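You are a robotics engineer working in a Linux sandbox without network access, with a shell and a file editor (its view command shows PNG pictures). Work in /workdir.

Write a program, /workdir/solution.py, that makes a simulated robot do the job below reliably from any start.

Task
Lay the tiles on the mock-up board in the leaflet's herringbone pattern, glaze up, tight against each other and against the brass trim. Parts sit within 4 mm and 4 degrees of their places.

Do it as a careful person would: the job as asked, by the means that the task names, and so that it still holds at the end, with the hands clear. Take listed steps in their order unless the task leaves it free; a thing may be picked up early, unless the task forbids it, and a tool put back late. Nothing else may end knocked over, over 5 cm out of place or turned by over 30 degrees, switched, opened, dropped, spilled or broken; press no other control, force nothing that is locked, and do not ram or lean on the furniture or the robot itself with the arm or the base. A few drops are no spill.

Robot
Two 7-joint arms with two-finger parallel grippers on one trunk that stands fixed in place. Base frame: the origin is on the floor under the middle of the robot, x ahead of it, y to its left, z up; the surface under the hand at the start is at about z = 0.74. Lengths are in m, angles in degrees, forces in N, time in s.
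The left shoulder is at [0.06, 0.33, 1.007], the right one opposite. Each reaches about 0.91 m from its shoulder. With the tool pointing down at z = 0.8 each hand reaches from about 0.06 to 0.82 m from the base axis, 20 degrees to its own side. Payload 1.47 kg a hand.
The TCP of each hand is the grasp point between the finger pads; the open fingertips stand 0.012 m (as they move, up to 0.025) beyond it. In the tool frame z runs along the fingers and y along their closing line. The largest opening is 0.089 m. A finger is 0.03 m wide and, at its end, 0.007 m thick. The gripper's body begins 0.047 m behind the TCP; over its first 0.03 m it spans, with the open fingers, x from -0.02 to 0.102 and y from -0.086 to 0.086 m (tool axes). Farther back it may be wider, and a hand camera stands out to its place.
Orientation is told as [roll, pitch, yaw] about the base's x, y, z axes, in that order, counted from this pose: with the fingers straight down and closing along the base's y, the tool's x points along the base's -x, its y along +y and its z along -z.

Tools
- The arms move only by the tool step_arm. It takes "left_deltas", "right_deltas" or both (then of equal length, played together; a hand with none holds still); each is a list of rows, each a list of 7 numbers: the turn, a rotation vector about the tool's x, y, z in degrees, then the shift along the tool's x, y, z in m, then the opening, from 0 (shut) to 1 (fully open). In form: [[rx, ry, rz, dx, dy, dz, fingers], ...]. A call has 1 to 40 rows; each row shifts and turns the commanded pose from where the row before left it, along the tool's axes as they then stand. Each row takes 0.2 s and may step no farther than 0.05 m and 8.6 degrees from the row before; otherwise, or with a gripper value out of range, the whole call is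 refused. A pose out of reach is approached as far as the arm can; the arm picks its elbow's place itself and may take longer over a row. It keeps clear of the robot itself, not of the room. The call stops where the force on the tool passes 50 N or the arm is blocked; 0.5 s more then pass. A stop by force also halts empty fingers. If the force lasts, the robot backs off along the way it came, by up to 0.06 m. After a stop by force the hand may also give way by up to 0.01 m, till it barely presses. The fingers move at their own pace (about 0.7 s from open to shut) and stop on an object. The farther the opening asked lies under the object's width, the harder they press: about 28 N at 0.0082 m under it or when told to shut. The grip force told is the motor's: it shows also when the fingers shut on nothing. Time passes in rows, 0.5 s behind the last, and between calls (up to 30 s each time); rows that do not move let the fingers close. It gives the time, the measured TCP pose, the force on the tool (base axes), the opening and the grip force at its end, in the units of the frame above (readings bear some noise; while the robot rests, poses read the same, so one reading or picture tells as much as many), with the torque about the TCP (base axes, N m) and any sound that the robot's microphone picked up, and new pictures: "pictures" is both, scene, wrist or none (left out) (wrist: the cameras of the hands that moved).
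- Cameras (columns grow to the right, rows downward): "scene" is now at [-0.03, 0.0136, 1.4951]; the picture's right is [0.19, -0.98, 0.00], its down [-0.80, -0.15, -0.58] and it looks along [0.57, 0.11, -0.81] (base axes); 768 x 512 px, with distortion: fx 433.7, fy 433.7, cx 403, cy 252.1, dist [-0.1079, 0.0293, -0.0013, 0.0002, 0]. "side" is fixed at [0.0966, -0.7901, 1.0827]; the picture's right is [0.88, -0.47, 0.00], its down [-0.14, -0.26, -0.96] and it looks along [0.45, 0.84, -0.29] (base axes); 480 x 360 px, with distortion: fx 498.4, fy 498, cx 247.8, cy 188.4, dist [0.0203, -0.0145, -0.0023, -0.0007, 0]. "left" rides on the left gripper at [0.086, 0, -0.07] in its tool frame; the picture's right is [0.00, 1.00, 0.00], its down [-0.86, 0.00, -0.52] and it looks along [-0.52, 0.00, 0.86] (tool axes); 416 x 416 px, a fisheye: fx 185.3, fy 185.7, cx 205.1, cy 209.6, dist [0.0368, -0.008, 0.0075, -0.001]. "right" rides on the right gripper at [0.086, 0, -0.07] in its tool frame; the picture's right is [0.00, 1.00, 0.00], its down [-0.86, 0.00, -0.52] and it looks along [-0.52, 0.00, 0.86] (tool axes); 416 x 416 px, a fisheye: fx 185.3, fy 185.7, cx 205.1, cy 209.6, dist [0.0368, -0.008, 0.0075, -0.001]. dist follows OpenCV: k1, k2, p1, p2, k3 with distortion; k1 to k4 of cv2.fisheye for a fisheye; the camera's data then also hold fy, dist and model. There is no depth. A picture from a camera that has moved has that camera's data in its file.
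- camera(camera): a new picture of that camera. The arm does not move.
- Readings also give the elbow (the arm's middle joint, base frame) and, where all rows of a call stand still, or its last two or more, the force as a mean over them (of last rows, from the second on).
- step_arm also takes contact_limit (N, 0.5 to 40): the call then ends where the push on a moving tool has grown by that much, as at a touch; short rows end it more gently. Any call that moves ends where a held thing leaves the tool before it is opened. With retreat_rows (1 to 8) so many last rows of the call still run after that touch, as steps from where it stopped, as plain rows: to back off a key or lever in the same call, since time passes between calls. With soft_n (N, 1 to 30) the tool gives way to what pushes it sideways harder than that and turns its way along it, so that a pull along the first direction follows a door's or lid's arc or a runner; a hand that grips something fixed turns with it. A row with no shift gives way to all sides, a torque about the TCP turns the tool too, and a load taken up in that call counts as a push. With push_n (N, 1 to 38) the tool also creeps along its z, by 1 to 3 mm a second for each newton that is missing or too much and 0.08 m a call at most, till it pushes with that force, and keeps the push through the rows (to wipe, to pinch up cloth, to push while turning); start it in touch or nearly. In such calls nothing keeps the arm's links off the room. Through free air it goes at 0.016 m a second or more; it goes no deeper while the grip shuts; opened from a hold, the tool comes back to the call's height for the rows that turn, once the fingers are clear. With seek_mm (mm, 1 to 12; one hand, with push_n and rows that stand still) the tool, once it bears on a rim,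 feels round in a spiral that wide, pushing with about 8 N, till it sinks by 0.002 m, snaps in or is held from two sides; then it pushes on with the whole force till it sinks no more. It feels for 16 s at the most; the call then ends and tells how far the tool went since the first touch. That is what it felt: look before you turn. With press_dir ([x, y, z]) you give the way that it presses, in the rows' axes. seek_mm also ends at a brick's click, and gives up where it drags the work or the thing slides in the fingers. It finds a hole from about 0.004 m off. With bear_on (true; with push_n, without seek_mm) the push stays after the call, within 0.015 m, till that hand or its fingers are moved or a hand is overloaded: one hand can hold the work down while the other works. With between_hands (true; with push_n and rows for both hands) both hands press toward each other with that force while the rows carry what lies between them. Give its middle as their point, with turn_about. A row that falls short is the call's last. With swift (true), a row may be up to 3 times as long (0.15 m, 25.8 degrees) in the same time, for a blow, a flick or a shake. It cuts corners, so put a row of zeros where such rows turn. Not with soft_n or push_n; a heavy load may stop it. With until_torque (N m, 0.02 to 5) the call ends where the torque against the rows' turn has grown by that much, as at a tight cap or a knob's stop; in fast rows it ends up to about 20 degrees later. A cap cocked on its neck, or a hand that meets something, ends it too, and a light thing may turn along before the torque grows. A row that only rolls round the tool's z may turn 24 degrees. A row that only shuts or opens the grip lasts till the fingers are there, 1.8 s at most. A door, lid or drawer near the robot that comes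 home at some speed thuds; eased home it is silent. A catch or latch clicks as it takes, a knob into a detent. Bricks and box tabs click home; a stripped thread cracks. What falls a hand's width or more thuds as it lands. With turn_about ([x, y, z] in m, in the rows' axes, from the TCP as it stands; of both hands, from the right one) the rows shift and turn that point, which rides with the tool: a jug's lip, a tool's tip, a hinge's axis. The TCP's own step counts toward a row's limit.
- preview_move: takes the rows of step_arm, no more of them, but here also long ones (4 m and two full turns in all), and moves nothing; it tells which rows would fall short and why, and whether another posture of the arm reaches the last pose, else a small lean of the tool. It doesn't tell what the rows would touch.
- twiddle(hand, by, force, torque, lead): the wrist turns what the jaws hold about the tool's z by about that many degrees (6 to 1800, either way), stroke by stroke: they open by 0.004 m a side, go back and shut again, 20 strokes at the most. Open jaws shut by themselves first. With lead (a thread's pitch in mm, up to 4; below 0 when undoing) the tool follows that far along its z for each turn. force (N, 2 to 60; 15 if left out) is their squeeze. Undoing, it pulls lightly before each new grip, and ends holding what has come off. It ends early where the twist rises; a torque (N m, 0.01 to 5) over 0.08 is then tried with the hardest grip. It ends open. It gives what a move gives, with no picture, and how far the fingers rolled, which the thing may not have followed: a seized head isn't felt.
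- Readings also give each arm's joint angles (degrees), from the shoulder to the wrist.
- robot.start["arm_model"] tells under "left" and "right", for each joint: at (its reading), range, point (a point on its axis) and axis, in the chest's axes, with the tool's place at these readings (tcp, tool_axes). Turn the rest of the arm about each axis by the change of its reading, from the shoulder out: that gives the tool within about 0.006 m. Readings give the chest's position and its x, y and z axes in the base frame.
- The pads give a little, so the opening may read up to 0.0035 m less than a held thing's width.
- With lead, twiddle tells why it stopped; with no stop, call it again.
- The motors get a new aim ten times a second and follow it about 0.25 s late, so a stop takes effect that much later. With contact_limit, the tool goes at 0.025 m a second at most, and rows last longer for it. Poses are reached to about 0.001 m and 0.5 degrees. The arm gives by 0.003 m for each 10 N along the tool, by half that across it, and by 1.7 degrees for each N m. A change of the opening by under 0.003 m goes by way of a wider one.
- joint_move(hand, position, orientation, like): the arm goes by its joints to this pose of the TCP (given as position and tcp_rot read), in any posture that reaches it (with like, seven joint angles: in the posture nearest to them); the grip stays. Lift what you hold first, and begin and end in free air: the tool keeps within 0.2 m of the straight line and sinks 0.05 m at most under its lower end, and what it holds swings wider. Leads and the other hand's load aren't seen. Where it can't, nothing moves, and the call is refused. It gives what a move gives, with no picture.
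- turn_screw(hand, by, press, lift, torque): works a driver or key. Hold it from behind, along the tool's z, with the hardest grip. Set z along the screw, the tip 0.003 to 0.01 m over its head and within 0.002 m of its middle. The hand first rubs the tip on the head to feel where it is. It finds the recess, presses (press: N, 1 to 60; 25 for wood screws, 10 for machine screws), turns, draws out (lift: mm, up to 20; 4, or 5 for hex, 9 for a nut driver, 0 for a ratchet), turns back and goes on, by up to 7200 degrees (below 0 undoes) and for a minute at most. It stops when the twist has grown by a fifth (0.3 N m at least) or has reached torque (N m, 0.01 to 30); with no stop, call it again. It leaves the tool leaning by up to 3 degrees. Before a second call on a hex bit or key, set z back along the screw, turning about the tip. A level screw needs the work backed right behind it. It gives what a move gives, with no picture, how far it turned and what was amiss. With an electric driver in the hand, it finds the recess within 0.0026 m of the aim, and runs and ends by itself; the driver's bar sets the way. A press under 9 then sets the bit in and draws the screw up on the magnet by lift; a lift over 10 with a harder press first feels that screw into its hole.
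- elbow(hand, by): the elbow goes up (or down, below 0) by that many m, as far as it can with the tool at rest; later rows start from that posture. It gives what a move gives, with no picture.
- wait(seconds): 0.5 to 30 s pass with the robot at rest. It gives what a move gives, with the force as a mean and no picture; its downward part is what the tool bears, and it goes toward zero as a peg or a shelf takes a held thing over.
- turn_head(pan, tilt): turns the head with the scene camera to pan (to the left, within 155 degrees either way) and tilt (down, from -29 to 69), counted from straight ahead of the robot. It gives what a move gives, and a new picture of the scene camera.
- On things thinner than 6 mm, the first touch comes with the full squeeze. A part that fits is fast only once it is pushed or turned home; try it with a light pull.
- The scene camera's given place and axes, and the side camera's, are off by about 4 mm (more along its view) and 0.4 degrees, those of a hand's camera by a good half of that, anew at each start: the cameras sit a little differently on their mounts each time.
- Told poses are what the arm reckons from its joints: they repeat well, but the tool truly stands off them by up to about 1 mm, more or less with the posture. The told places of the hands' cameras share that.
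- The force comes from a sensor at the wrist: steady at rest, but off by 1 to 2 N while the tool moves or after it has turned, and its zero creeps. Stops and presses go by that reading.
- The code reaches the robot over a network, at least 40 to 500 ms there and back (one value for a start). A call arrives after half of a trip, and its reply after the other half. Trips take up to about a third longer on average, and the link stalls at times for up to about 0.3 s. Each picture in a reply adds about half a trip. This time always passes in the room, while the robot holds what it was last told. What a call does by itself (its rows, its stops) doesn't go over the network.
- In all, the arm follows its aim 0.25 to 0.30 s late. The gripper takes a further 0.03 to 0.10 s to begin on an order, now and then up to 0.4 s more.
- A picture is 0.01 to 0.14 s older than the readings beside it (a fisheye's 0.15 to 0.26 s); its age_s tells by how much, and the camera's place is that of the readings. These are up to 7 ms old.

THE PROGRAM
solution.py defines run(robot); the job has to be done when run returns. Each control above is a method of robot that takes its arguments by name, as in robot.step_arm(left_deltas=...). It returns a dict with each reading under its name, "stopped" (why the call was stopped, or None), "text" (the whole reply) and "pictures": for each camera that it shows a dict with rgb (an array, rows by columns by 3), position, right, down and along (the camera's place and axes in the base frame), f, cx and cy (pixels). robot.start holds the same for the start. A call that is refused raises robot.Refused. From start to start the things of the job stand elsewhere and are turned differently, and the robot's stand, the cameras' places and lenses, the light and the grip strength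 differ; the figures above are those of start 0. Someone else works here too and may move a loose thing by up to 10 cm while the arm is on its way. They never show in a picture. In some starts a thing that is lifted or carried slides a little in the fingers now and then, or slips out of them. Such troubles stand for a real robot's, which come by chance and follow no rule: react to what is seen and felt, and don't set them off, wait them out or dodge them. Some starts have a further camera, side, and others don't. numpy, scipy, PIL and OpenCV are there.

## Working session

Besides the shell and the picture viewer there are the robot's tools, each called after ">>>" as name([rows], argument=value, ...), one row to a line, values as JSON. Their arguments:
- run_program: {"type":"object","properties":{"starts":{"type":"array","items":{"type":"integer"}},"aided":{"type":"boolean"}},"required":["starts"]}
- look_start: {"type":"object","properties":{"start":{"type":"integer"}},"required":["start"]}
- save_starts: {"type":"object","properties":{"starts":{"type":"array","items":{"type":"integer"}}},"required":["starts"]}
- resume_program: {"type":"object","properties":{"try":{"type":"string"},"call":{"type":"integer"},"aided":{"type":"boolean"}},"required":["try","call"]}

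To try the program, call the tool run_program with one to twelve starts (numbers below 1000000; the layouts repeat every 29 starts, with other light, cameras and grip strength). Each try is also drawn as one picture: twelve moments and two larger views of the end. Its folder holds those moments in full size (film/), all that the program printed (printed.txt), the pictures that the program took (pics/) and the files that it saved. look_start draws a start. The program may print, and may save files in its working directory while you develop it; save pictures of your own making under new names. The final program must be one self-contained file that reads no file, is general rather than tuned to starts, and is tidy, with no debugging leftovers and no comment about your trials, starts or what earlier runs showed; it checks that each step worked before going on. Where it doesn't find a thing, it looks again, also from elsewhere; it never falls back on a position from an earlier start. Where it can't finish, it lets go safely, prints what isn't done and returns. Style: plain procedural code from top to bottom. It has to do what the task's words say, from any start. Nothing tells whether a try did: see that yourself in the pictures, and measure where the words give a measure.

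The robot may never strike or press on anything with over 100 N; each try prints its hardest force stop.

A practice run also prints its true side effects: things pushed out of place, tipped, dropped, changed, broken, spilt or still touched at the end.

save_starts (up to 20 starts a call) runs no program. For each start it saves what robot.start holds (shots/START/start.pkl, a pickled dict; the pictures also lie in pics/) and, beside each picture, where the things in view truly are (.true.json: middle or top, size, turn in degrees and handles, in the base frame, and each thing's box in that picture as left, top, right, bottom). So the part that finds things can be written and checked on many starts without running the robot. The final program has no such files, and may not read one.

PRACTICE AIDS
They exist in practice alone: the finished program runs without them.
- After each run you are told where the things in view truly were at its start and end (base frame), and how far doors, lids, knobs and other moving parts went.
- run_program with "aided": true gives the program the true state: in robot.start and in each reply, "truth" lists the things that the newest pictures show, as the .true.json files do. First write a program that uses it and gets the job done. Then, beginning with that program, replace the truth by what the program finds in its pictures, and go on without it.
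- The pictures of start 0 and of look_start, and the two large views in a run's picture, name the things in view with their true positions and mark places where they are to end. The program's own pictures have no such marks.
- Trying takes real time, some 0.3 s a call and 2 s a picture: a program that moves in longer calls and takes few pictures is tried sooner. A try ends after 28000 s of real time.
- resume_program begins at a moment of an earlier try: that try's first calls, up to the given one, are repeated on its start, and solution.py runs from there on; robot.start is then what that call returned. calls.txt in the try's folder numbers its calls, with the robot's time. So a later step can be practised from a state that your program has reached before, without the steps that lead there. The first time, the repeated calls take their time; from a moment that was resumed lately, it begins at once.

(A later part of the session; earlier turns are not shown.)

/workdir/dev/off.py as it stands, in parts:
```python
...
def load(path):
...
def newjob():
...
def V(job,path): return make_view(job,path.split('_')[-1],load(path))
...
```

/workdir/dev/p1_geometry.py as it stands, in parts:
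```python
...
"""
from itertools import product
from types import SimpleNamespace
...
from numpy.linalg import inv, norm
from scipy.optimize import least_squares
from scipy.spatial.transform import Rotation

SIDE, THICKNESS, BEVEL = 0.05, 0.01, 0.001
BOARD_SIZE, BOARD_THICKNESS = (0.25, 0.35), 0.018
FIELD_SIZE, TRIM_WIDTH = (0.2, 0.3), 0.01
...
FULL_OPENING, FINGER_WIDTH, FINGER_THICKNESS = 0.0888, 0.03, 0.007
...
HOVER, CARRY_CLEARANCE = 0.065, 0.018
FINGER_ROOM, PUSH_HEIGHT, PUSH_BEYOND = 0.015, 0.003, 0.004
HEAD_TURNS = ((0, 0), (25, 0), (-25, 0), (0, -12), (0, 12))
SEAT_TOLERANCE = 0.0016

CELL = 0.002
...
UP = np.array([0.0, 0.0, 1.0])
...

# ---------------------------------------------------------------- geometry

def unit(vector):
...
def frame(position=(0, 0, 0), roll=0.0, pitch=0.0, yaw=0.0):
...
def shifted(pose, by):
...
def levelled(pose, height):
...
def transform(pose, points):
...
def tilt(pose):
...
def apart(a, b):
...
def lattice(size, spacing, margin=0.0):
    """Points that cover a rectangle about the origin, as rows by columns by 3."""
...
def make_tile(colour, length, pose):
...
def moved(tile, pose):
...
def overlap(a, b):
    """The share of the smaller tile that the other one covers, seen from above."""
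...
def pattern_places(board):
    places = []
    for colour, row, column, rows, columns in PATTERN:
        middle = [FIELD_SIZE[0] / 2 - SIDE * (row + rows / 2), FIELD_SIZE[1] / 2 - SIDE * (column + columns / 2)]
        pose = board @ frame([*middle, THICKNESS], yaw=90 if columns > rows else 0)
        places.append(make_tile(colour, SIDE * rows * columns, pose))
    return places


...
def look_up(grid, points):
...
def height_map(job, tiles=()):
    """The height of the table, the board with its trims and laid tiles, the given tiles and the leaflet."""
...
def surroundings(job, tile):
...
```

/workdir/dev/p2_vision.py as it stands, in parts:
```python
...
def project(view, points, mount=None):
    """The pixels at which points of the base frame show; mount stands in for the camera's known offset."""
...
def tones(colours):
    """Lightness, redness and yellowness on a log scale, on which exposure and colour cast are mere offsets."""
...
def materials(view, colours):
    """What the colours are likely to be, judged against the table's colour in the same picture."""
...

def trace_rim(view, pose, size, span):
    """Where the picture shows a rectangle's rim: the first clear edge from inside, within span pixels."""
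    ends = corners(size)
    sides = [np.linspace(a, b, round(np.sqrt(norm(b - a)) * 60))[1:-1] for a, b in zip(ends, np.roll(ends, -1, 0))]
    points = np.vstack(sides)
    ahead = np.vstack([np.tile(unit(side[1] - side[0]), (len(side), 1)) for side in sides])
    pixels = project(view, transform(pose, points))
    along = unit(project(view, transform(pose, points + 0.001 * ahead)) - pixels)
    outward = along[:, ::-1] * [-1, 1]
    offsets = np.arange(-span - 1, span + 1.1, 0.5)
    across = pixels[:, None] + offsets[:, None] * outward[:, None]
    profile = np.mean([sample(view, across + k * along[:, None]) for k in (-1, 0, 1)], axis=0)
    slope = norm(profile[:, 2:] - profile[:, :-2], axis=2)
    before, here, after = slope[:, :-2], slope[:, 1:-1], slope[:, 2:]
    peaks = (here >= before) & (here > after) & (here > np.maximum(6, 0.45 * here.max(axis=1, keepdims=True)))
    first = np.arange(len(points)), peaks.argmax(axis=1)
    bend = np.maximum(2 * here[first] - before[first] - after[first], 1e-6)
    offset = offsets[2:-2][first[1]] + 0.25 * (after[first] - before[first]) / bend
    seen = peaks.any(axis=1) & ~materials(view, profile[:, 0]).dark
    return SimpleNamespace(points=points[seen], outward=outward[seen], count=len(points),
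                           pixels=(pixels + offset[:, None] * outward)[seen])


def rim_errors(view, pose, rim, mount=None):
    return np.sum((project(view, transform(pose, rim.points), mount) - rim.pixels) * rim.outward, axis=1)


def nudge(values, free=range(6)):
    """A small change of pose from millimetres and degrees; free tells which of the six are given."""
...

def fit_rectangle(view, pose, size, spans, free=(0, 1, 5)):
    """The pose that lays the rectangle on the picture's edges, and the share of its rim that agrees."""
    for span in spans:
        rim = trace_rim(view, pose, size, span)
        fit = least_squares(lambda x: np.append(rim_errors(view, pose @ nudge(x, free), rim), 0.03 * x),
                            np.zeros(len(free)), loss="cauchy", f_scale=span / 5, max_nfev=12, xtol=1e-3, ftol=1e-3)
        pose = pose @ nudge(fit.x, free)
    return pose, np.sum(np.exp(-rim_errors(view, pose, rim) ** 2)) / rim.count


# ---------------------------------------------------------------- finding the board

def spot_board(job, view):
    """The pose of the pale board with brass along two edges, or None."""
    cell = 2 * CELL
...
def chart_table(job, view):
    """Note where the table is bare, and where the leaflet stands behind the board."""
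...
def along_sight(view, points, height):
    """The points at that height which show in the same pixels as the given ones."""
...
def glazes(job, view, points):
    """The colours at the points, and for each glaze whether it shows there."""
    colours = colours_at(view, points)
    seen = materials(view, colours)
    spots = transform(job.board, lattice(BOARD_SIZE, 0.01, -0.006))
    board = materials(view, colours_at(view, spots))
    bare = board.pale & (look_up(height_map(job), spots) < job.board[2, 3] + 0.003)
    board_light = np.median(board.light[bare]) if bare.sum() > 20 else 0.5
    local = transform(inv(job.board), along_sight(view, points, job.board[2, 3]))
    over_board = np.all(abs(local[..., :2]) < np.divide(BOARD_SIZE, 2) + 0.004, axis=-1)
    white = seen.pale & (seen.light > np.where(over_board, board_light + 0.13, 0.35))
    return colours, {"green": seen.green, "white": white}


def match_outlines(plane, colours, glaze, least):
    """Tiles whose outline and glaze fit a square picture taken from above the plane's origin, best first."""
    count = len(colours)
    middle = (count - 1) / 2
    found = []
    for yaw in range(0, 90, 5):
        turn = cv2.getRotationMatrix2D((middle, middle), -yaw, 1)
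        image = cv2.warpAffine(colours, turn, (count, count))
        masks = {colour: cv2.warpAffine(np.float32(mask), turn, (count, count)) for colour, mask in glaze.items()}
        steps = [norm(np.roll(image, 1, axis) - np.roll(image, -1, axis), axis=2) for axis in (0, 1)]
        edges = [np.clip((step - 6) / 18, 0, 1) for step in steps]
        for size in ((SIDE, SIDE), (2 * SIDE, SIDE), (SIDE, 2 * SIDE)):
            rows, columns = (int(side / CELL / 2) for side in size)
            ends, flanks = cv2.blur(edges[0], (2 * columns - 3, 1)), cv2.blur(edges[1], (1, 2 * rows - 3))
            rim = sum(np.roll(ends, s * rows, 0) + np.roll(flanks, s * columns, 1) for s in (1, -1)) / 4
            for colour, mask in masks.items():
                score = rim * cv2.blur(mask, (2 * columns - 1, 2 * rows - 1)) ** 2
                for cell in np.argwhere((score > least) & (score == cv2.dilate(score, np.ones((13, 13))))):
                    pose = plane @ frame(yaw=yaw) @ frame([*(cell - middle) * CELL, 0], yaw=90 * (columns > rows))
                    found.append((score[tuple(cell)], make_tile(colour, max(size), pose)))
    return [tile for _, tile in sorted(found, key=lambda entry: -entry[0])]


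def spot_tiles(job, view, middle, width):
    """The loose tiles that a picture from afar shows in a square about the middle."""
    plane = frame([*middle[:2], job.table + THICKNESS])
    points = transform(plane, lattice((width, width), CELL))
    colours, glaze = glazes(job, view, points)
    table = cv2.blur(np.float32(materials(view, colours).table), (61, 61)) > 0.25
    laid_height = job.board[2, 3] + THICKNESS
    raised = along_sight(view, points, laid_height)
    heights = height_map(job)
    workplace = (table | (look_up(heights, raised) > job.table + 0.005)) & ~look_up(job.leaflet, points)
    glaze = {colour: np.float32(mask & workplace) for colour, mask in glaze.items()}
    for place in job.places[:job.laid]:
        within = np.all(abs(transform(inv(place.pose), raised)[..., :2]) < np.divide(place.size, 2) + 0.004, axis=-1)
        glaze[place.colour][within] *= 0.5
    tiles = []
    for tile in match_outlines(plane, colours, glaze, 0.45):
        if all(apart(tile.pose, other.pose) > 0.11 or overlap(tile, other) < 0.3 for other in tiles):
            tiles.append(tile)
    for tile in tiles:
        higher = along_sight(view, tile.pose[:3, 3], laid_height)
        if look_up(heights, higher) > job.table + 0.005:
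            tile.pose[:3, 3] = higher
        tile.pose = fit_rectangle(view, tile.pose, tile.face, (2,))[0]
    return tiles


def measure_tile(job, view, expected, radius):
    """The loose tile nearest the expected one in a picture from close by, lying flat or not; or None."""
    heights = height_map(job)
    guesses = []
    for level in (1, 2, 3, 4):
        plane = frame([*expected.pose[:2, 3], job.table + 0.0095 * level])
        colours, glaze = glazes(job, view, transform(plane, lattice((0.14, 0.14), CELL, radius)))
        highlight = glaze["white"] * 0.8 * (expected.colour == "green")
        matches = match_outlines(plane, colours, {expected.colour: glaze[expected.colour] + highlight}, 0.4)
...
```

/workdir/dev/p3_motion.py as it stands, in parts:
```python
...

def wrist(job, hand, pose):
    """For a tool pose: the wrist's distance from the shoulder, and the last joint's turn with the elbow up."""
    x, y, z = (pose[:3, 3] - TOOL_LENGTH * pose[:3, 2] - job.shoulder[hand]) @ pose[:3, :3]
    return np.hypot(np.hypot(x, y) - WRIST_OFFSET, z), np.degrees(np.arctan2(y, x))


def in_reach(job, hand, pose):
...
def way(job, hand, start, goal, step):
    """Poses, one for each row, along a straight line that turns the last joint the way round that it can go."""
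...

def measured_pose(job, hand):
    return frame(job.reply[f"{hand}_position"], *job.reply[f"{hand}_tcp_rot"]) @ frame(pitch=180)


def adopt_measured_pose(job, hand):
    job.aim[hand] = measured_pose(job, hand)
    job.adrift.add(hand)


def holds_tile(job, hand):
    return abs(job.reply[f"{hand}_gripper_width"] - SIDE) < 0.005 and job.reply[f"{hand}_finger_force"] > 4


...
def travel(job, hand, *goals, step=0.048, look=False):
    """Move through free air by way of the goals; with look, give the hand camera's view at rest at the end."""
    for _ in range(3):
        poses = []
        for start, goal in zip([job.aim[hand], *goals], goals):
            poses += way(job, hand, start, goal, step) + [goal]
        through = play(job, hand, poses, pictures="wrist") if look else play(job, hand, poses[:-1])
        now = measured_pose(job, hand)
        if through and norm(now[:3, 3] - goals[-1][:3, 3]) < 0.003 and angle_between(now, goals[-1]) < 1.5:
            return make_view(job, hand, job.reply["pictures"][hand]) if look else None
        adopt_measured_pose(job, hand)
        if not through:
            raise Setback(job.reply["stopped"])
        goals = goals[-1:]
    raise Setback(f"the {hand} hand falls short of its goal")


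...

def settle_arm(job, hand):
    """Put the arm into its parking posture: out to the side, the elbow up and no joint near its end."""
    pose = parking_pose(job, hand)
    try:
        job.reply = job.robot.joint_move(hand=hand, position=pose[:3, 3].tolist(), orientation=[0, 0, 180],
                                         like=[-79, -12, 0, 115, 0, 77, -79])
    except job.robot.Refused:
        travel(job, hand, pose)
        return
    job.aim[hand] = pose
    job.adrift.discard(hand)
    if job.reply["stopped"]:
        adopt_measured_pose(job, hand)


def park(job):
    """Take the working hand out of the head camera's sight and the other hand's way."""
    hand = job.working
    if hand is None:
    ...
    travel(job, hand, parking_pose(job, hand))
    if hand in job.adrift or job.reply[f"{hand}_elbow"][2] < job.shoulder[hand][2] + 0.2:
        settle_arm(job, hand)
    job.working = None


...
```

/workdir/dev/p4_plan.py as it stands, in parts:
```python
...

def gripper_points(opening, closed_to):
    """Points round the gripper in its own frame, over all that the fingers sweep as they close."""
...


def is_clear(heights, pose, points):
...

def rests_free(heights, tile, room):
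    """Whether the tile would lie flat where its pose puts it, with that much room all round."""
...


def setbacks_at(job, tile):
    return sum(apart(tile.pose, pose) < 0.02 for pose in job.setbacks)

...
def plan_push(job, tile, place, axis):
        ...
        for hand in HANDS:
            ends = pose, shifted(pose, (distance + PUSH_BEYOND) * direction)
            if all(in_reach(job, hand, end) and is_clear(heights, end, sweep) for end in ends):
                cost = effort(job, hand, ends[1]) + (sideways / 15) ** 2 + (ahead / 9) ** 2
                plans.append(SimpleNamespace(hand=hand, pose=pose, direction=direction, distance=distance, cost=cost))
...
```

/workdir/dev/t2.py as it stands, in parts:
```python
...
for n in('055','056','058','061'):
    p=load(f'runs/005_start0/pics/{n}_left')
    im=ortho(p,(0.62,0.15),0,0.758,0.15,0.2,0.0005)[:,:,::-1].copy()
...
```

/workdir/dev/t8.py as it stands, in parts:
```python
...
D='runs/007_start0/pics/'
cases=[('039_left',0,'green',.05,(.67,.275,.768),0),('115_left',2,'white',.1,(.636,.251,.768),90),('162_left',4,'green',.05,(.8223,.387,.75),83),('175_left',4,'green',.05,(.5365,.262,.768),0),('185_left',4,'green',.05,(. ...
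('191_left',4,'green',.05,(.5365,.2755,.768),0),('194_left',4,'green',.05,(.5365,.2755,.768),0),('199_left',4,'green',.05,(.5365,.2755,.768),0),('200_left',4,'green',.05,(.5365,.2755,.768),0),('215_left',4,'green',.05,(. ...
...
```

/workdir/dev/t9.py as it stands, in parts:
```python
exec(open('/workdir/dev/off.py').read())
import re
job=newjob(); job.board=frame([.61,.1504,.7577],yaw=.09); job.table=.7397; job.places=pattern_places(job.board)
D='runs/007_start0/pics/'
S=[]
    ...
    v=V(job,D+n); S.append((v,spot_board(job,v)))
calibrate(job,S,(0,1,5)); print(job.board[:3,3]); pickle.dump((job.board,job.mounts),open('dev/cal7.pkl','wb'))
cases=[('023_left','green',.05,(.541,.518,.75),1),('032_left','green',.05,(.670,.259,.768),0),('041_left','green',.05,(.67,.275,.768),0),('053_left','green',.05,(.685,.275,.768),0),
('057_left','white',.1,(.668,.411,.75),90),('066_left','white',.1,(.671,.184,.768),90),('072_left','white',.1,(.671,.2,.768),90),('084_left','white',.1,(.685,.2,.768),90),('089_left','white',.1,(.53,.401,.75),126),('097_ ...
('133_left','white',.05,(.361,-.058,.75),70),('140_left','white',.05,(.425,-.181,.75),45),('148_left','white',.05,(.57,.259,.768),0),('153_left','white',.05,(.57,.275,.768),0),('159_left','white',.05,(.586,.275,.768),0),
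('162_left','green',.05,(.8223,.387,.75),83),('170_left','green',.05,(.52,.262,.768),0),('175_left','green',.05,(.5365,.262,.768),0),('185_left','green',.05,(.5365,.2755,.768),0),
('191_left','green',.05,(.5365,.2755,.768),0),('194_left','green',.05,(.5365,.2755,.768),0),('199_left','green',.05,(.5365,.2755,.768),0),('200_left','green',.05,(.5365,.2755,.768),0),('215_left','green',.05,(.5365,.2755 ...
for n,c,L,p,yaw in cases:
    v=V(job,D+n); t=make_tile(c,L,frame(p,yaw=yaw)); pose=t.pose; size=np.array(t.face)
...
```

View /workdir/pics/z.png

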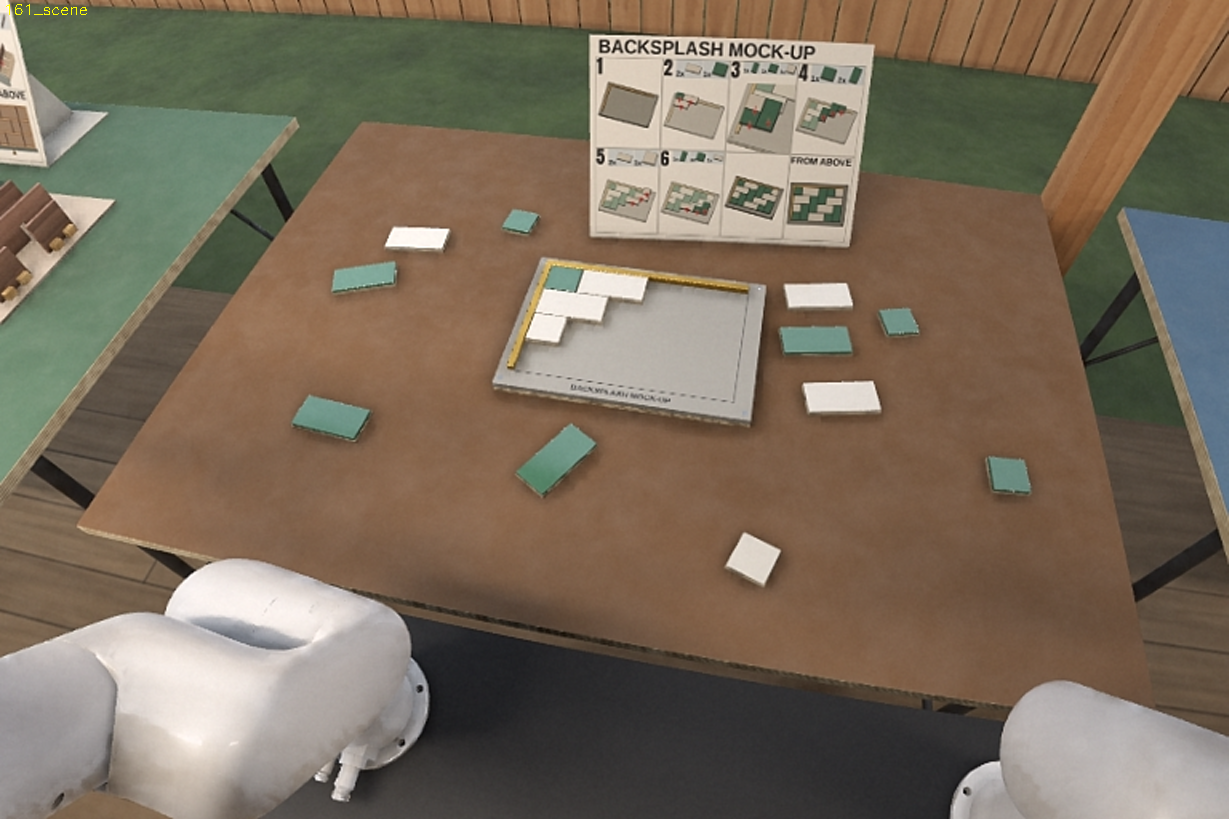

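```bash
cd /workdir; mkdir -p dev/old1; cp dev/p[0-9]_*.py dev/old1/; python3 - <<'E'
import re
def sub(f,a,b):
    s=open(f).read(); assert s.count(a)==1,(f,a,s.count(a)); open(f,'w').write(s.replace(a,b))
def cut(f,a,z,b):
    s=open(f).read(); i=s.index(a); j=s.index(z,i) if z else len(s); open(f,'w').write(s[:i]+b+s[j:])
p1,p2,p3,p4,p5=['dev/'+n for n in('p1_geometry.py','p2_vision.py','p3_motion.py','p4_plan.py','p5_job.py')]
sub(p1,'import least_squares','import least_squares, linprog')
sub(p1,'SIDE, THICKNESS, BEVEL = 0.05, 0.01, 0.001','SIDE, THICKNESS, BEVEL, TIGHT_PITCH = 0.05, 0.01, 0.0014, 0.0497')
sub(p1,'''        middle = [FIELD_SIZE[0] / 2 - SIDE * (row + rows / 2), FIELD_SIZE[1] / 2 - SIDE * (column + columns / 2)]
''','''        middle = np.divide(FIELD_SIZE, 2) - TIGHT_PITCH * np.array([row + rows / 2, column + columns / 2])
''')
sub(p1,'0.015, 0.003, 0.004\n','0.015, 0.003, 0.007\n')
sub(p1,'SEAT_TOLERANCE = 0.0016','SNUG, FAIR, SQUARE = 0.002, 0.0035, 2.5\nMOST_SETBACKS = 30')

sub(p2,'''    points = np.vstack(sides)
    ahead = np.vstack([np.tile(unit(side[1] - side[0]), (len(side), 1)) for side in sides])
''','''    points, side = np.vstack(sides), np.repeat(range(4), [len(side) for side in sides])
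    ahead = unit(np.roll(ends, -1, 0) - ends)[side]
''')
cut(p2,'    seen = peaks.any(axis=1) &','def rim_errors','''    hidden = materials(view, profile[:, 0]).dark
    seen = peaks.any(axis=1) & ~hidden
    return SimpleNamespace(side=side, hidden=hidden, seen=seen, points=points[seen], outward=outward[seen],
                           pixels=(pixels + offset[:, None] * outward)[seen])


''')
cut(p2,'def fit_rectangle','# ------','''def fit_rectangle(view, pose, size, spans, free=(0, 1, 5)):
    """The pose that lays the rectangle on the picture's edges, and how well all four sides agree, from 0 to 1."""
    for span in spans:
        rim = trace_rim(view, pose, size, span)
        fit = least_squares(lambda x: np.append(rim_errors(view, pose @ nudge(x, free), rim), 0.03 * x),
                            np.zeros(len(free)), loss="cauchy", f_scale=span / 3, max_nfev=12, xtol=1e-3, ftol=1e-3)
        pose = pose @ nudge(fit.x, free)
    marks = 0.5 * rim.hidden
    marks[rim.seen] = np.exp(-(rim_errors(view, pose, rim) / 1.5) ** 2)
    sides = np.bincount(rim.side, marks) / np.bincount(rim.side)
    return pose, (sides.mean() + sides.min()) / 2


''')
sub(p2,'''    return colours, {"green": seen.green, "white": white}
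''','''    return colours, {"green": seen.green, "white": white}


def shows(job, view, tile):
    """Whether the picture has the tile's glaze where its pose puts it. Glare may whiten much of a green one."""
    colours, glaze = glazes(job, view, transform(tile.pose, lattice(tile.size, 0.005, -0.005)))
    green, white = glaze["green"].mean(), glaze["white"].mean()
    if materials(view, colours).table.mean() > 0.3:
        return False
    return green > 0.12 if tile.colour == "green" else white > 0.3 and green < 0.05
''')
cut(p2,'def match_outlines','    count = len(colours)','''def match_outlines(plane, colours, glaze, least):
    """Scores and tiles whose outline and glaze fit a square picture from above the plane's origin, best first."""
''')
sub(p2,'return [tile for _, tile in sorted(found, key=lambda entry: -entry[0])]','return sorted(found, key=lambda entry: -entry[0])')
sub(p2,'''    """The loose tiles that a picture from afar shows in a square about the middle."""''','''    """The loose tiles that a picture from afar shows in a square about the middle; faint ones if some are missing."""''')
cut(p2,'    tiles = []\n    for tile in match_outlines','    for tile in tiles:','''    tiles, missing = [], Counter(place.name for place in job.places[job.laid:])
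    for score, tile in match_outlines(plane, colours, glaze, 0.27):
        credible = score > 0.45 or (missing[tile.name] > 0 and view.camera == "scene")
        if credible and all(apart(tile.pose, other.pose) > 0.11 or overlap(tile, other) < 0.3 for other in tiles):
            tiles.append(tile)
            missing[tile.name] -= 1
''')
sub(p1,'from itertools import product','from collections import Counter\nfrom itertools import product')
cut(p2,'def measure_tile',None,'''def resting_pose(heights, tile, inset):
    """The lowest pose that the tile can take on what lies under it, leaving out that much of its rim."""
    level = levelled(tile.pose, 0)
    underside = transform(tile.pose, lattice(tile.size, 0.003, -inset).reshape(-1, 3) - THICKNESS * UP)
    ground = look_up(heights, underside)
    height, slope = float(ground.max()), (0, 0)
    if np.ptp(ground) > 0.002:
        terms = np.column_stack([np.ones(len(ground)), transform(inv(level), underside)[:, :2]])
        height, *slope = linprog([1, 0, 0], -terms, -ground, bounds=[(None, None), (-1, 1), (-1, 1)]).x
    pitch, roll = np.degrees(np.arctan(slope))
    return level @ frame(height * UP, roll, -pitch) @ frame(THICKNESS * UP)


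def fit_resting(view, heights, tile, inset):
    """The tile fitted to the picture's edges as it would rest on what lies there, and how well the edges agree."""
    for span in (7, 4, 3):
        pose = resting_pose(heights, tile, inset)
        pose[:3, 3] = along_sight(view, tile.pose[:3, 3], pose[2, 3])
        pose, agreement = fit_rectangle(view, pose, tile.face, (span,))
        tile = moved(tile, pose)
    return tile, agreement


def guess_poses(job, view, expected, radius):
    """Rough poses, flat at one height or another, in which the picture may show the tile within the radius."""
    guesses = []
    for level in (1, 2, 3, 4):
        plane = frame([*expected.pose[:2, 3], job.table + 0.0095 * level])
        colours, glaze = glazes(job, view, transform(plane, lattice((0.14, 0.14), CELL, radius)))
        mask = np.maximum(glaze[expected.colour], 0.75 * materials(view, colours).pale)
        distinct = []
        for _, tile in match_outlines(plane, colours, {expected.colour: mask}, 0.35):
            if (len(distinct) < 4 and tile.name == expected.name and apart(tile.pose, expected.pose) < radius
                    and all(overlap(tile, other) < 0.8 for other in distinct) and shows(job, view, tile)):
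                distinct.append(tile)
        guesses += distinct
    return guesses


def measure_tile(job, view, expected, radius):
    """The loose tile nearest the expected one in a picture from close by, lying flat or propped up; or None."""
    heights = surroundings(job, expected)
    tile, agreement = fit_resting(view, heights, expected, 0.005)
    if agreement > 0.7 and tilt(tile.pose) < 1 and shows(job, view, tile):
        return tile
    best, found = -np.inf, None
    for guess in [expected, *guess_poses(job, view, expected, radius)]:
        pose, agreement = fit_rectangle(view, guess.pose, guess.face, (7, 4, 3), range(6))
        free = moved(guess, pose)
        afloat = pose[2, 3] > resting_pose(heights, free, 0.005)[2, 3]
        fits = [(agreement - 0.3, free)] if afloat else []
        for start, inset in product((guess, free), (0.005, 0.001)):
            tile, agreement = fit_resting(view, heights, start, inset)
            fits.append((agreement - 0.1 * (tilt(tile.pose) > 1), tile))
        for agreement, tile in fits:
            merit = agreement - 1.5 * apart(tile.pose, expected.pose)
            if agreement > 0.55 and merit > best and shows(job, view, tile):
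                best, found = merit, tile
    return found


''')

sub(p3,'''def measured_pose''','''def way_round(job, hand, start, goal, step):
    """The straight way if that keeps the gripper off the leaflet, else one that swings in toward the robot."""
    heights, sweep = height_map(job) * job.leaflet, gripper_points(FULL_OPENING, FULL_OPENING)
    ways = []
    for limit in max(start[0, 3], goal[0, 3]) - np.arange(0, 0.25, 0.04):
        inner = [shifted(pose, [limit - pose[0, 3], 0, 0]) for pose in (start, goal) if pose[0, 3] > limit]
        poses = [pose for a, b in zip([start, *inner], [*inner, goal]) for pose in way(job, hand, a, b, step)]
        ways.append((sum(not is_clear(heights, pose, sweep) for pose in poses), poses))
        if ways[-1][0] == 0:
            break
    return min(ways, key=lambda entry: entry[0])[1]


def measured_pose''')
sub(p3,'poses += way(job, hand, start, goal, step) + [goal]','poses += way_round(job, hand, start, goal, step) + [goal]')
sub(p3,'''    job.aim[hand] = measured_pose(job, hand)
    job.adrift.add(hand)
''','''    job.aim[hand] = measured_pose(job, hand)
''')
sub(p3,'''    job.aim[hand] = pose
    job.adrift.discard(hand)
    if job.reply["stopped"]:
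        adopt_measured_pose(job, hand)
''','''    job.aim[hand] = measured_pose(job, hand) if job.reply["stopped"] else pose
''')
sub(p3,'''    if hand in job.adrift or job.reply[f"{hand}_elbow"][2] < job.shoulder[hand][2] + 0.2:
        settle_arm(job, hand)
''','''    settle_arm(job, hand)
''')
cut(p3,'def adopt_measured_pose','def holds_tile','')
for f in (p3,p5):
    s=open(f).read().replace('adopt_measured_pose(job, hand)','job.aim[hand] = measured_pose(job, hand)'); open(f,'w').write(s)
# move gripper_points / is_clear ahead of their first use
s=open(p4).read(); i=s.index('def gripper_points'); j=s.index('def rests_free'); blk=s[i:j]; open(p4,'w').write(s[:i]+s[j:])
sub(p3,'def wrist(job',blk+'def wrist(job')
sub(p4,'''            ends = pose, shifted(pose, (distance + PUSH_BEYOND) * direction)
            if all(in_reach(job, hand, end) and is_clear(heights, end, sweep) for end in ends):
''','''            ends = pose, shifted(pose, max(0, distance - 0.005) * direction)
            if all(in_reach(job, hand, shifted(end, 0.01 * direction)) and is_clear(heights, end, sweep) for end in ends):
''')
sub(p4,'''    return sum(apart(tile.pose, pose) < 0.02 for pose in job.setbacks)''','''    return sum(other is not None and other.name == tile.name and apart(tile.pose, other.pose) < 0.02
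               for other in job.setbacks)''')
E
cat > dev/t10.py <<'E'
exec(open('/workdir/dev/off.py').read())
job=newjob(); job.board,job.mounts=pickle.load(open('dev/cal7.pkl','rb')); job.table=.7397; job.places=pattern_places(job.board)
D='runs/007_start0/pics/'; chart_table(job,V(job,D+'022_scene'))
src=open('dev/t9.py').read(); exec(src[src.index('cases='):src.index('for n,c,L')])
cases+=[('039_left','green',.05,(.67,.275,.768),0)]+[(f'{n}_left','green',.05,(.5365,.2755,.768),0) for n in (204,205,221,227,243,244,250,287,288,292)]+[('272_left','green',.05,(.503,.2755,.768),0)]
for n,c,L,p,yaw in cases:
    job.laid=int(np.searchsorted([55,87,131,160],int(n[:3])))
    v=V(job,D+n); t=make_tile(c,L,frame(p,yaw=yaw)); a=fit_resting(v,height_map(job),t,.005)[1]
    g=glazes(job,v,transform(t.pose,lattice(t.size,.005,-.005)))[1]
    out=f"{n} {t.name:16} agree {a:.2f} g {g['green'].mean():.2f} w {g['white'].mean():.2f}"
    for off,rad in(((0,0,0),.03),((-.012,-.01,0),.03),((-.05,-.04,0),.11)):
        t0=time.time(); r=measure_tile(job,v,moved(t,shifted(t.pose,off)),rad)
        out+=' | '+('None' if r is None else f"{np.round((r.pose[:3,3]-p)*1e3,1)} t{tilt(r.pose):.0f}")+f" {time.time()-t0:.1f}s"
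    print(out)
E
python3 dev/t10.py
```

```text
023_left green half tile  agree 0.81 g 1.00 w 0.00 | [-0.9  1.6 -0.3] t0 0.0s | [-1.   1.5 -0.3] t0 0.4s | [-0.9  1.6 -0.3] t0 1.2s
032_left green half tile  agree 0.80 g 1.00 w 0.00 | [ 0.6  1.1 -0.3] t0 0.0s | [ 0.6  1.1 -0.3] t0 0.6s | [ 0.6  1.1 -0.3] t0 0.8s
041_left green half tile  agree 0.98 g 1.00 w 0.00 | [ 0.1  0.3 -0.3] t0 0.0s | [ 0.1  0.3 -0.3] t0 0.4s | [ 0.1  0.3 -0.3] t0 0.6s
053_left green half tile  agree 0.93 g 0.51 w 0.16 | [-1.   0.3 -0.3] t0 0.0s | [-1.   0.3 -0.3] t0 0.6s | [-1.   0.3 -0.3] t0 0.7s
057_left white tile       agree 0.95 g 0.00 w 1.00 | [-0.9  1.6 -0.3] t0 0.0s | [-0.9  1.6 -0.3] t0 0.4s | [-0.9  1.6 -0.3] t0 0.9s
066_left white tile       agree 0.96 g 0.00 w 0.73 | [-0.8 -0.4 -0.3] t0 0.0s | [-0.8 -0.4 -0.3] t0 1.0s | [-0.8 -0.4 -0.3] t0 1.3s
072_left white tile       agree 0.98 g 0.00 w 1.00 | [-0.9 -0.5 -0.3] t0 0.0s | [-0.9 -0.5 -0.3] t0 1.3s | [-1.  -0.5 -0.3] t0 1.5s
084_left white tile       agree 0.98 g 0.00 w 1.00 | [-1.  -0.4 -0.3] t0 0.0s | [-1.  -0.4 -0.3] t0 1.4s | [-1.  -0.4 -0.3] t0 1.8s
089_left white tile       agree 0.94 g 0.00 w 1.00 | [-0.6  1.2 -0.3] t0 0.0s | [-0.6  1.2 -0.3] t0 0.4s | [-0.6  1.2 -0.3] t0 0.6s
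097_left white tile       agree 0.83 g 0.00 w 1.00 | [ 0.2  0.7 -0.3] t0 0.0s | [ 0.2  0.6 -0.3] t0 1.4s | [ 0.2  0.6 -0.3] t0 1.6s
115_left white tile       agree 0.96 g 0.00 w 1.00 | [-1.2 -0.5 -0.3] t0 0.0s | [-1.2 -0.5 -0.3] t0 1.7s | [-1.2 -0.5 -0.3] t0 1.7s
133_left white half tile  agree 0.91 g 0.00 w 1.00 | [-0.4  1.5 -0.3] t0 0.0s | [-0.4  1.5 -0.3] t0 0.5s | [-0.4  1.5 -0.3] t0 0.5s
140_left white half tile  agree 0.89 g 0.00 w 1.00 | [-0.7  0.7 -0.3] t0 0.0s | [-0.7  0.7 -0.3] t0 0.4s | [-0.7  0.7 -0.3] t0 0.6s
148_left white half tile  agree 0.92 g 0.00 w 1.00 | [ 0.3  0.9 -0.3] t0 0.0s | [ 0.3  0.9 -0.3] t0 0.6s | [ 0.3  0.9 -0.3] t0 1.0s
153_left white half tile  agree 0.95 g 0.00 w 1.00 | [-0.   0.8 -0.3] t0 0.0s | [-0.   0.8 -0.3] t0 1.2s | [-0.   0.8 -0.3] t0 1.5s
159_left white half tile  agree 0.97 g 0.00 w 1.00 | [-0.3  0.6 -0.3] t0 0.0s | [-0.3  0.5 -0.3] t0 0.4s | [-0.3  0.5 -0.3] t0 1.6s
162_left green half tile  agree 0.74 g 1.00 w 0.00 | [-0.1  0.8 -0.3] t0 0.0s | [-0.1  0.8 -0.3] t0 0.5s | [-0.1  0.7 -0.3] t0 0.6s
170_left green half tile  agree 0.81 g 0.85 w 0.06 | [-0.5  0.4 -0.3] t0 0.0s | [-0.5  0.5 -0.3] t0 0.8s | [-0.5  0.5 -0.3] t0 1.4s
175_left green half tile  agree 0.65 g 1.00 w 0.00 | [ 0.4  0.3 -0.3] t0 0.4s | [ 0.4  0.3 -0.3] t0 0.5s | [ 0.4  0.3 -0.3] t0 1.3s
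185_left green half tile  agree 0.68 g 1.00 w 0.00 | [ 1.3  0.3 -0.3] t0 0.7s | [ 1.3  0.3 -0.3] t0 0.5s | [ 1.3  0.3 -0.3] t0 1.5s
191_left green half tile  agree 0.63 g 0.30 w 0.44 | [ 1.   0.  -0.3] t0 1.1s | [ 1.   0.  -0.3] t0 1.0s | [ 1.   0.  -0.3] t0 1.8s
194_left green half tile  agree 0.88 g 1.00 w 0.00 | [ 2.2 -0.  -0.3] t0 0.0s | [ 2.2 -0.  -0.3] t0 0.7s | [ 2.2 -0.  -0.3] t0 1.4s
199_left green half tile  agree 0.72 g 0.04 w 0.63 | None 0.8s | None 0.4s | None 1.7s
200_left green half tile  agree 0.43 g 1.00 w 0.00 | [2.9 3.  8.8] t7 0.7s | [2.9 3.1 8.9] t7 0.7s | [2.9 3.1 8.9] t7 1.5s
215_left green half tile  agree 0.57 g 0.80 w 0.10 | [ 1.1  1.9 -0.3] t0 1.0s | [ 1.1  1.9 -0.3] t0 0.9s | [ 1.1  1.9 -0.3] t0 1.8s
039_left green half tile  agree 0.76 g 0.49 w 0.20 | [-0.7  0.6 -0.3] t0 0.0s | [-0.7  0.6 -0.3] t0 0.5s | [-0.7  0.6 -0.3] t0 0.6s
204_left green half tile  agree 0.75 g 0.31 w 0.35 | [-0.9  1.1 -0.3] t0 0.0s | [-0.9  1.1 -0.3] t0 0.9s | [-0.9  1.1 -0.3] t0 1.4s
205_left green half tile  agree 0.43 g 1.00 w 0.00 | [ 2.7  3.4 10. ] t6 0.6s | [ 2.7  3.4 10. ] t6 0.9s | [ 2.7  3.4 10. ] t6 1.3s
221_left green half tile  agree 0.59 g 0.83 w 0.07 | [4.2 1.  9.7] t0 0.7s | [4.2 1.  9.7] t0 0.7s | [4.2 1.  9.7] t0 1.4s
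227_left green half tile  agree 0.55 g 0.81 w 0.09 | [4.1 1.6 9.7] t0 0.9s | [4.2 1.6 9.7] t0 1.0s | [ 0.9  1.8 -0.3] t0 1.5s
243_left green half tile  agree 0.61 g 0.15 w 0.53 | [-0.6  0.5 -0.3] t0 0.9s | [-0.   0.5 -0.3] t0 0.7s | [-0.   0.5 -0.3] t0 1.7s
244_left green half tile  agree 0.41 g 1.00 w 0.00 | [ 2.9  3.3 10.9] t7 0.5s | [ 2.9  3.3 10.9] t7 0.6s | [ 2.9  3.3 10.9] t7 1.1s
250_left green half tile  agree 0.51 g 0.98 w 0.00 | [4.3 1.4 9.7] t0 0.4s | [4.3 1.4 9.7] t0 0.6s | [4.3 1.4 9.7] t0 0.8s
287_left green half tile  agree 0.80 g 0.46 w 0.35 | [ 1.4  0.3 -0.3] t0 0.0s | [ 1.4  0.3 -0.3] t0 0.8s | [ 1.4  0.3 -0.3] t0 1.2s
288_left green half tile  agree 0.42 g 1.00 w 0.00 | [ 2.1  4.5 11.2] t7 0.5s | [ 2.1  4.5 11.2] t7 0.6s | [ 2.1  4.5 11.2] t7 1.0s
292_left green half tile  agree 0.53 g 1.00 w 0.00 | [3.2 1.7 6.4] t2 0.3s | [3.2 1.7 6.3] t2 0.3s | [3.2 1.7 6.3] t2 0.7s
272_left green half tile  agree 0.88 g 0.43 w 0.43 | [-0.4  0.1 -0.3] t0 0.0s | [-0.4  0.2 -0.3] t0 0.5s | [-0.4  0.2 -0.3] t0 1.1s
```

```bash
cd /workdir; cat > dev/t11.py <<'E'
exec(open('/workdir/dev/off.py').read())
job=newjob(); job.board,job.mounts=pickle.load(open('dev/cal7.pkl','rb')); job.table=.7397; job.places=pattern_places(job.board); job.laid=4
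D='runs/007_start0/pics/'; chart_table(job,V(job,D+'022_scene'))
ims=[]
for n in (200,221,250,185,191,292):
    v=V(job,D+f'{n}_left'); print(n,v.lens.get('age_s'))
    for p in job.places[:5]:
        q,a=fit_rectangle(v,p.pose,p.face,(5,3)); q6,a6=fit_rectangle(v,p.pose,p.face,(5,3),(0,1,2,5)); print('  ',p.name,np.round((q-p.pose)[:2,3]*1e3,1),round(a,2),np.round((q6-p.pose)[:3,3]*1e3,1),round(a6,2))
    t=job.places[4]; u=project(v,t.pose[:3,3]).astype(int); r=55
    im=np.pad(v.lens['rgb'][:,:,::-1],((99,99),(99,99),(0,0)))[u[1]+99-r:u[1]+99+r,u[0]+99-r:u[0]+99+r]; sc=500/(2*r); im=cv2.resize(im,(500,500),interpolation=cv2.INTER_CUBIC)
    rim=trace_rim(v,t.pose,t.face,5)
    for P,col in((rim.pixels,(0,0,255)),(project(v,transform(t.pose,rim.points)),(255,0,0))):
        for q in P: cv2.circle(im,tuple(np.int32((q-u+r+.5)*sc).tolist()),2,col,-1)
    cv2.putText(im,str(n),(3,14),0,.5,(0,255,255)); ims.append(im)
cv2.imwrite('pics/z.png',np.vstack([np.hstack(ims[i:i+3]) for i in (0,3)]))
E
python3 dev/t11.py
```

```text
200 0.216
   green half tile [-0.2 -1.4] 0.54 [-5.4  1.3  9.4] 0.74
   white tile [ 1.7 -2.2] 0.95 [ 0.5 -0.9  1.9] 0.98
   white tile [ 1.2 -1.2] 0.94 [ 0.5 -0.5  1.8] 0.99
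   white half tile [ 0.8 -1.3] 0.96 [ 0.6 -0.6  1.9] 0.99
   green half tile [ 2.7 -0.4] 0.43 [2.9 2.  6.2] 0.76
221 0.202
   green half tile [-1.5  0.5] 0.29 [-5.1 -1.  11.3] 0.92
   white tile [ 0.5 -0.6] 0.87 [-0.4 -0.   2.2] 0.98
   white tile [ 0.1 -0. ] 0.87 [-0.2  0.2  2.4] 0.98
   white half tile [-0.3 -0.4] 0.94 [-0.  -0.4  2.3] 0.98
   green half tile [1.5 1.4] 0.59 [4.  1.3 7.8] 0.85
250 0.225
   green half tile [-1.8  0.7] 0.41 [-5.2 -0.8 10.3] 0.83
   white tile [-0.1 -0.1] 0.95 [-0.5  0.2  1.1] 0.97
   white tile [-0.1  0.4] 0.96 [-0.2  0.5  1.1] 0.98
   white half tile [-0.2 -0.2] 0.96 [ 0.  -0.2  1.5] 0.98
   green half tile [2.1 2.3] 0.51 [3.8 1.7 6.1] 0.65
185 0.228
   green half tile [-1.9 -0.2] 0.4 [-12.7   4.   10.7] 0.81
   white tile [ 0.  -1.1] 0.98 [ 0.1 -1.1 -0. ] 0.98
   white tile [-0.1 -0.5] 0.85 [ 1.1 -1.3 -1.5] 0.92
   white half tile [-0.  -0.6] 0.98 [ 0.4 -1.  -0.9] 0.98
   green half tile [1.8 0.2] 0.71 [1.  1.8 3.3] 0.82
191 0.229
   green half tile [-1.2  0.1] 0.47 [-4.6 -2.1  7.4] 0.65
   white tile [-0.8 -0.4] 0.94 [-1.3 -0.2  1.3] 0.97
   white tile [-0.7 -0.1] 0.98 [-0.8 -0.2  0.7] 0.99
   white half tile [-0.7 -0.7] 0.97 [-0.4 -1.   1.6] 0.99
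   green half tile [1.7 0.1] 0.6 [ 0.1  0.6 -4.1] 0.68
292 0.208
   green half tile [-1.8  0.2] 0.37 [-5.1 -1.   9.7] 0.85
   white tile [ 0.  -0.5] 0.94 [-0.6 -0.1  1.5] 0.99
   white tile [-0.1  0. ] 0.93 [-0.3  0.2  1.7] 0.98
   white half tile [-0.2 -0.4] 0.96 [ 0.  -0.4  1.8] 0.98
   green half tile [1.9 2.1] 0.53 [4.3 1.4 8.2] 0.85
```

View /workdir/pics/z.png

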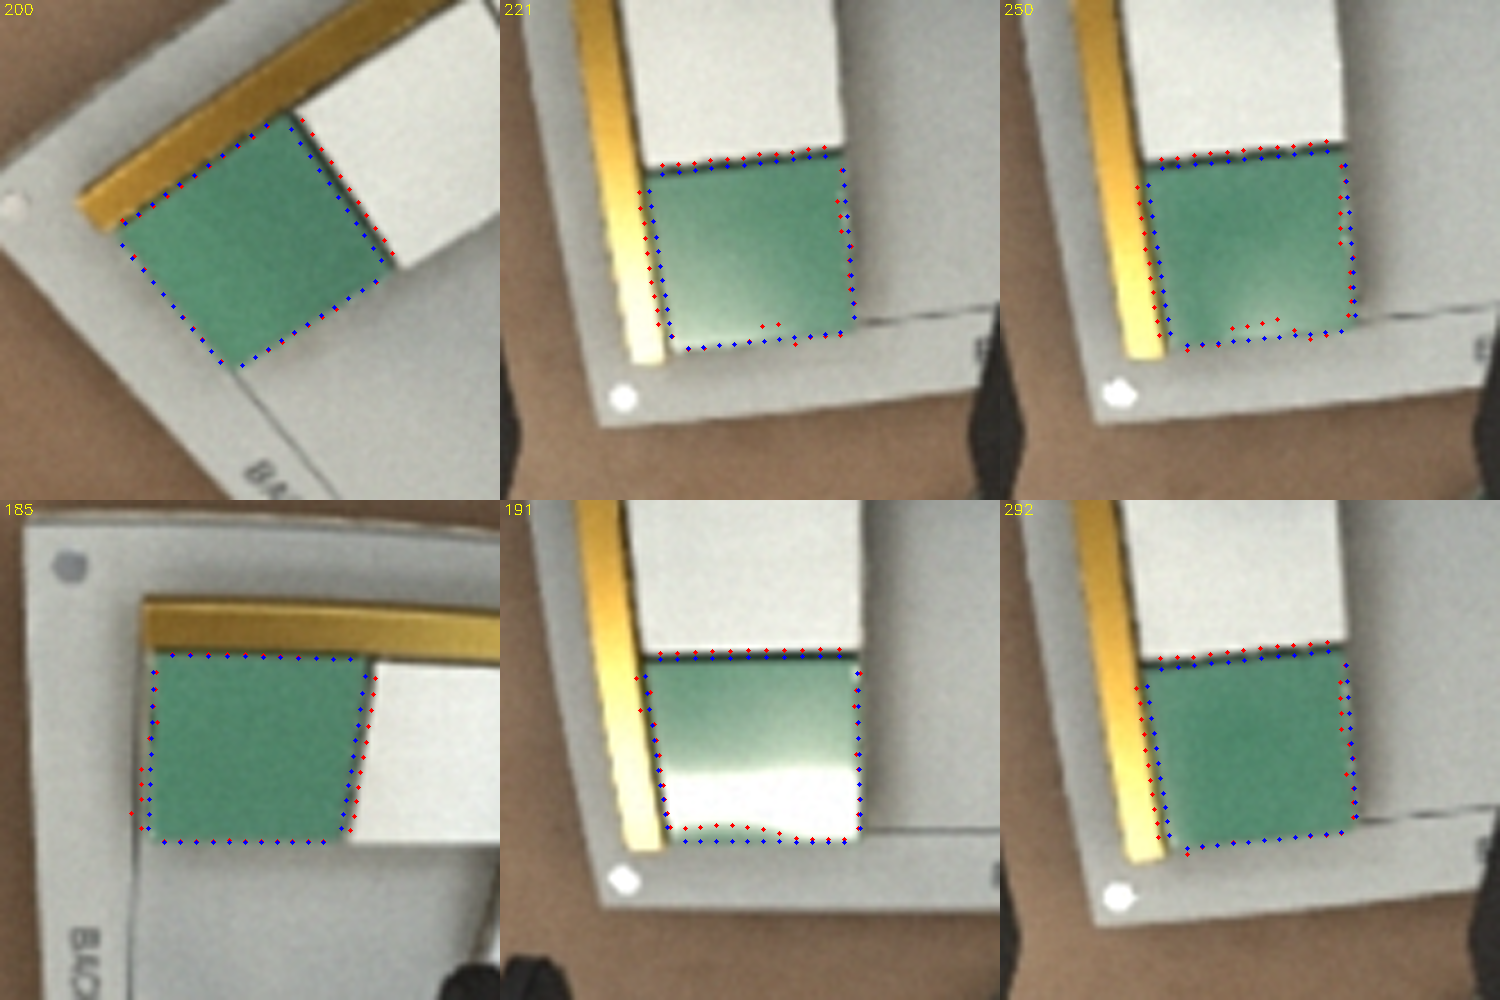

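```bash
cd /workdir; cat > dev/t12.py <<'E'
exec(open('/workdir/dev/off.py').read())
job=newjob(); job.board,job.mounts=pickle.load(open('dev/cal7.pkl','rb')); job.table=.7397; job.places=pattern_places(job.board); job.laid=4
D='runs/007_start0/pics/'; chart_table(job,V(job,D+'022_scene'))
Vs=[V(job,D+f'{n}_left') for n in (185,191,194,199,200,204,205,215,221,227,243,244,250,287,288,292)]
src=open('dev/t9.py').read(); exec(src[src.index('cases='):src.index('for n,c,L')])
free=[(V(job,D+n),make_tile(c,L,frame(np.add(p,[0,0,-.0003]),yaw=yaw))) for n,c,L,p,yaw in cases[:19]]
s=open('dev/p2_vision.py').read(); s=s[s.index('def trace_rim'):s.index('def rim_errors')]
for name,feat,floor,rel in [('rgb','profile',6,.45),('rgb','profile',8,.25),('rgb','profile',8,.15),('log','np.log(profile+8)',.06,.45),('log','np.log(profile+8)',.06,.3),('log','np.log(profile+8)',.06,.2),
   ('t','tones(profile)*[1,1.5,.5]',.035,.45),('t','tones(profile)*[1,1.5,.5]',.035,.35),('t','tones(profile)*[1,1.5,.5]',.035,.25),('t2','tones(profile)*[1,2.5,.5]',.04,.45),('t2','tones(profile)*[1,2.5,.5]',.04,.33)]:
    exec(s.replace('slope = norm(profile[:, 2:] - profile[:, :-2], axis=2)',f'ft={feat}; slope=norm(ft[:,2:]-ft[:,:-2],axis=2)').replace('np.maximum(6, 0.45',f'np.maximum({floor}, {rel}'))
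    out=f'{name} {rel}: '
    for lab,C in (('laid',[(v,p) for v in Vs for p in job.places[:5]]),('free',free)):
      for col in('green','white'):
        A=[];Z=[];X=[]
        for v,p in C:
            if p.colour!=col: continue
            q,a=fit_rectangle(v,p.pose,p.face,(7,4,3)); q6,_=fit_rectangle(v,p.pose,p.face,(7,4,3),(0,1,2,5)); A.append(a); Z.append((q6-p.pose)[2,3]*1e3); X.append(apart(q,p.pose)*1e3)
        out+=f'| {lab} {col[0]} a {np.mean(A):.2f} min {np.min(A):.2f} z {np.mean(Z):.1f}±{np.std(Z):.1f} xy {np.max(X):.1f}'
    print(out)
E
python3 dev/t12.py
```

```text
rgb 0.45: | laid g a 0.52 min 0.29 z 6.4±4.9 xy 3.1| laid w a 0.90 min 0.50 z 1.8±0.9 xy 3.5| free g a 0.82 min 0.62 z 0.5±1.4 xy 1.8| free w a 0.93 min 0.81 z 0.8±1.3 xy 1.8
rgb 0.25: | laid g a 0.76 min 0.44 z -0.2±3.3 xy 3.1| laid w a 0.90 min 0.50 z 1.7±0.9 xy 3.5| free g a 0.81 min 0.63 z -0.1±1.5 xy 1.7| free w a 0.93 min 0.81 z 0.8±1.3 xy 1.8
rgb 0.15: | laid g a 0.83 min 0.51 z -1.5±2.5 xy 3.1| laid w a 0.90 min 0.50 z 1.7±0.9 xy 3.5| free g a 0.81 min 0.63 z -0.2±1.5 xy 1.7| free w a 0.93 min 0.81 z 0.8±1.3 xy 1.8
log 0.45: | laid g a 0.67 min 0.42 z 2.9±3.5 xy 2.6| laid w a 0.76 min 0.32 z 3.6±1.0 xy 3.2| free g a 0.84 min 0.73 z 1.1±1.4 xy 1.8| free w a 0.81 min 0.55 z 2.8±1.8 xy 1.7
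log 0.3: | laid g a 0.80 min 0.44 z 0.2±2.9 xy 3.2| laid w a 0.76 min 0.32 z 3.6±1.0 xy 3.2| free g a 0.82 min 0.66 z 0.4±0.9 xy 1.6| free w a 0.81 min 0.55 z 2.8±1.8 xy 1.7
log 0.2: | laid g a 0.84 min 0.44 z -0.7±2.6 xy 3.2| laid w a 0.76 min 0.32 z 3.6±1.0 xy 3.2| free g a 0.81 min 0.70 z 0.2±0.9 xy 1.6| free w a 0.81 min 0.55 z 2.8±1.8 xy 1.7
t 0.45: | laid g a 0.72 min 0.33 z 2.8±3.0 xy 2.3| laid w a 0.75 min 0.32 z 3.7±1.0 xy 3.2| free g a 0.79 min 0.63 z 2.5±1.6 xy 1.2| free w a 0.80 min 0.55 z 2.9±1.8 xy 1.7
t 0.35: | laid g a 0.77 min 0.37 z 1.9±2.8 xy 3.1| laid w a 0.75 min 0.32 z 3.7±1.0 xy 3.2| free g a 0.79 min 0.63 z 2.5±1.6 xy 1.2| free w a 0.80 min 0.55 z 2.9±1.8 xy 1.7
t 0.25: | laid g a 0.76 min 0.41 z 1.5±2.8 xy 3.1| laid w a 0.75 min 0.32 z 3.7±1.0 xy 3.2| free g a 0.79 min 0.63 z 2.5±1.6 xy 1.2| free w a 0.80 min 0.55 z 2.9±1.8 xy 1.7
t2 0.45: | laid g a 0.70 min 0.24 z 3.6±2.9 xy 4.9| laid w a 0.73 min 0.31 z 4.0±1.2 xy 3.1| free g a 0.80 min 0.68 z 2.9±1.4 xy 1.4| free w a 0.78 min 0.54 z 3.1±1.9 xy 1.8
t2 0.33: | laid g a 0.71 min 0.24 z 3.1±2.9 xy 4.9| laid w a 0.73 min 0.31 z 4.0±1.2 xy 3.1| free g a 0.80 min 0.68 z 2.9±1.4 xy 1.4| free w a 0.78 min 0.54 z 3.1±1.9 xy 1.8
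```

```bash
cd /workdir; cat > dev/t13.py <<'E'
exec(open('/workdir/dev/off.py').read())
job=newjob(); R=[]
for s in range(40):
    row=[]
    for c in('scene','left','right'):
        v=V(job,f'shots/{s}/pics/000_{c}'); im=cv2.blur(v.image,(1,3)); g=norm(im[:,1:]-im[:,:-1],axis=2)
        m=cv2.erode(np.uint8(materials(v,cv2.blur(v.image,(5,5))).table),np.ones((9,9)))[:,1:]>0
        row+=[np.median(g[m]),np.percentile(g[m],97),np.exp(v.table_tone[0])]
    R.append(row)
R=np.array(R); print(R.min(0)); print(np.median(R,0)); print(R.max(0)); print(R.argmax(0))
E
python3 dev/t13.py
```

```text
[ 0.5574  2.0989 85.7918  0.6403  2.421  95.1599  0.5524  2.1579 81.1358]
[  0.9136   5.4565  96.9059   0.9543   3.257  116.7635   0.876    3.072  108.2057]
[  1.6027  16.0575 113.9304   1.5121   4.5723 143.2317   1.4858   4.727  140.5741]
[37  3  4 34 34  9 36 21  9]
```

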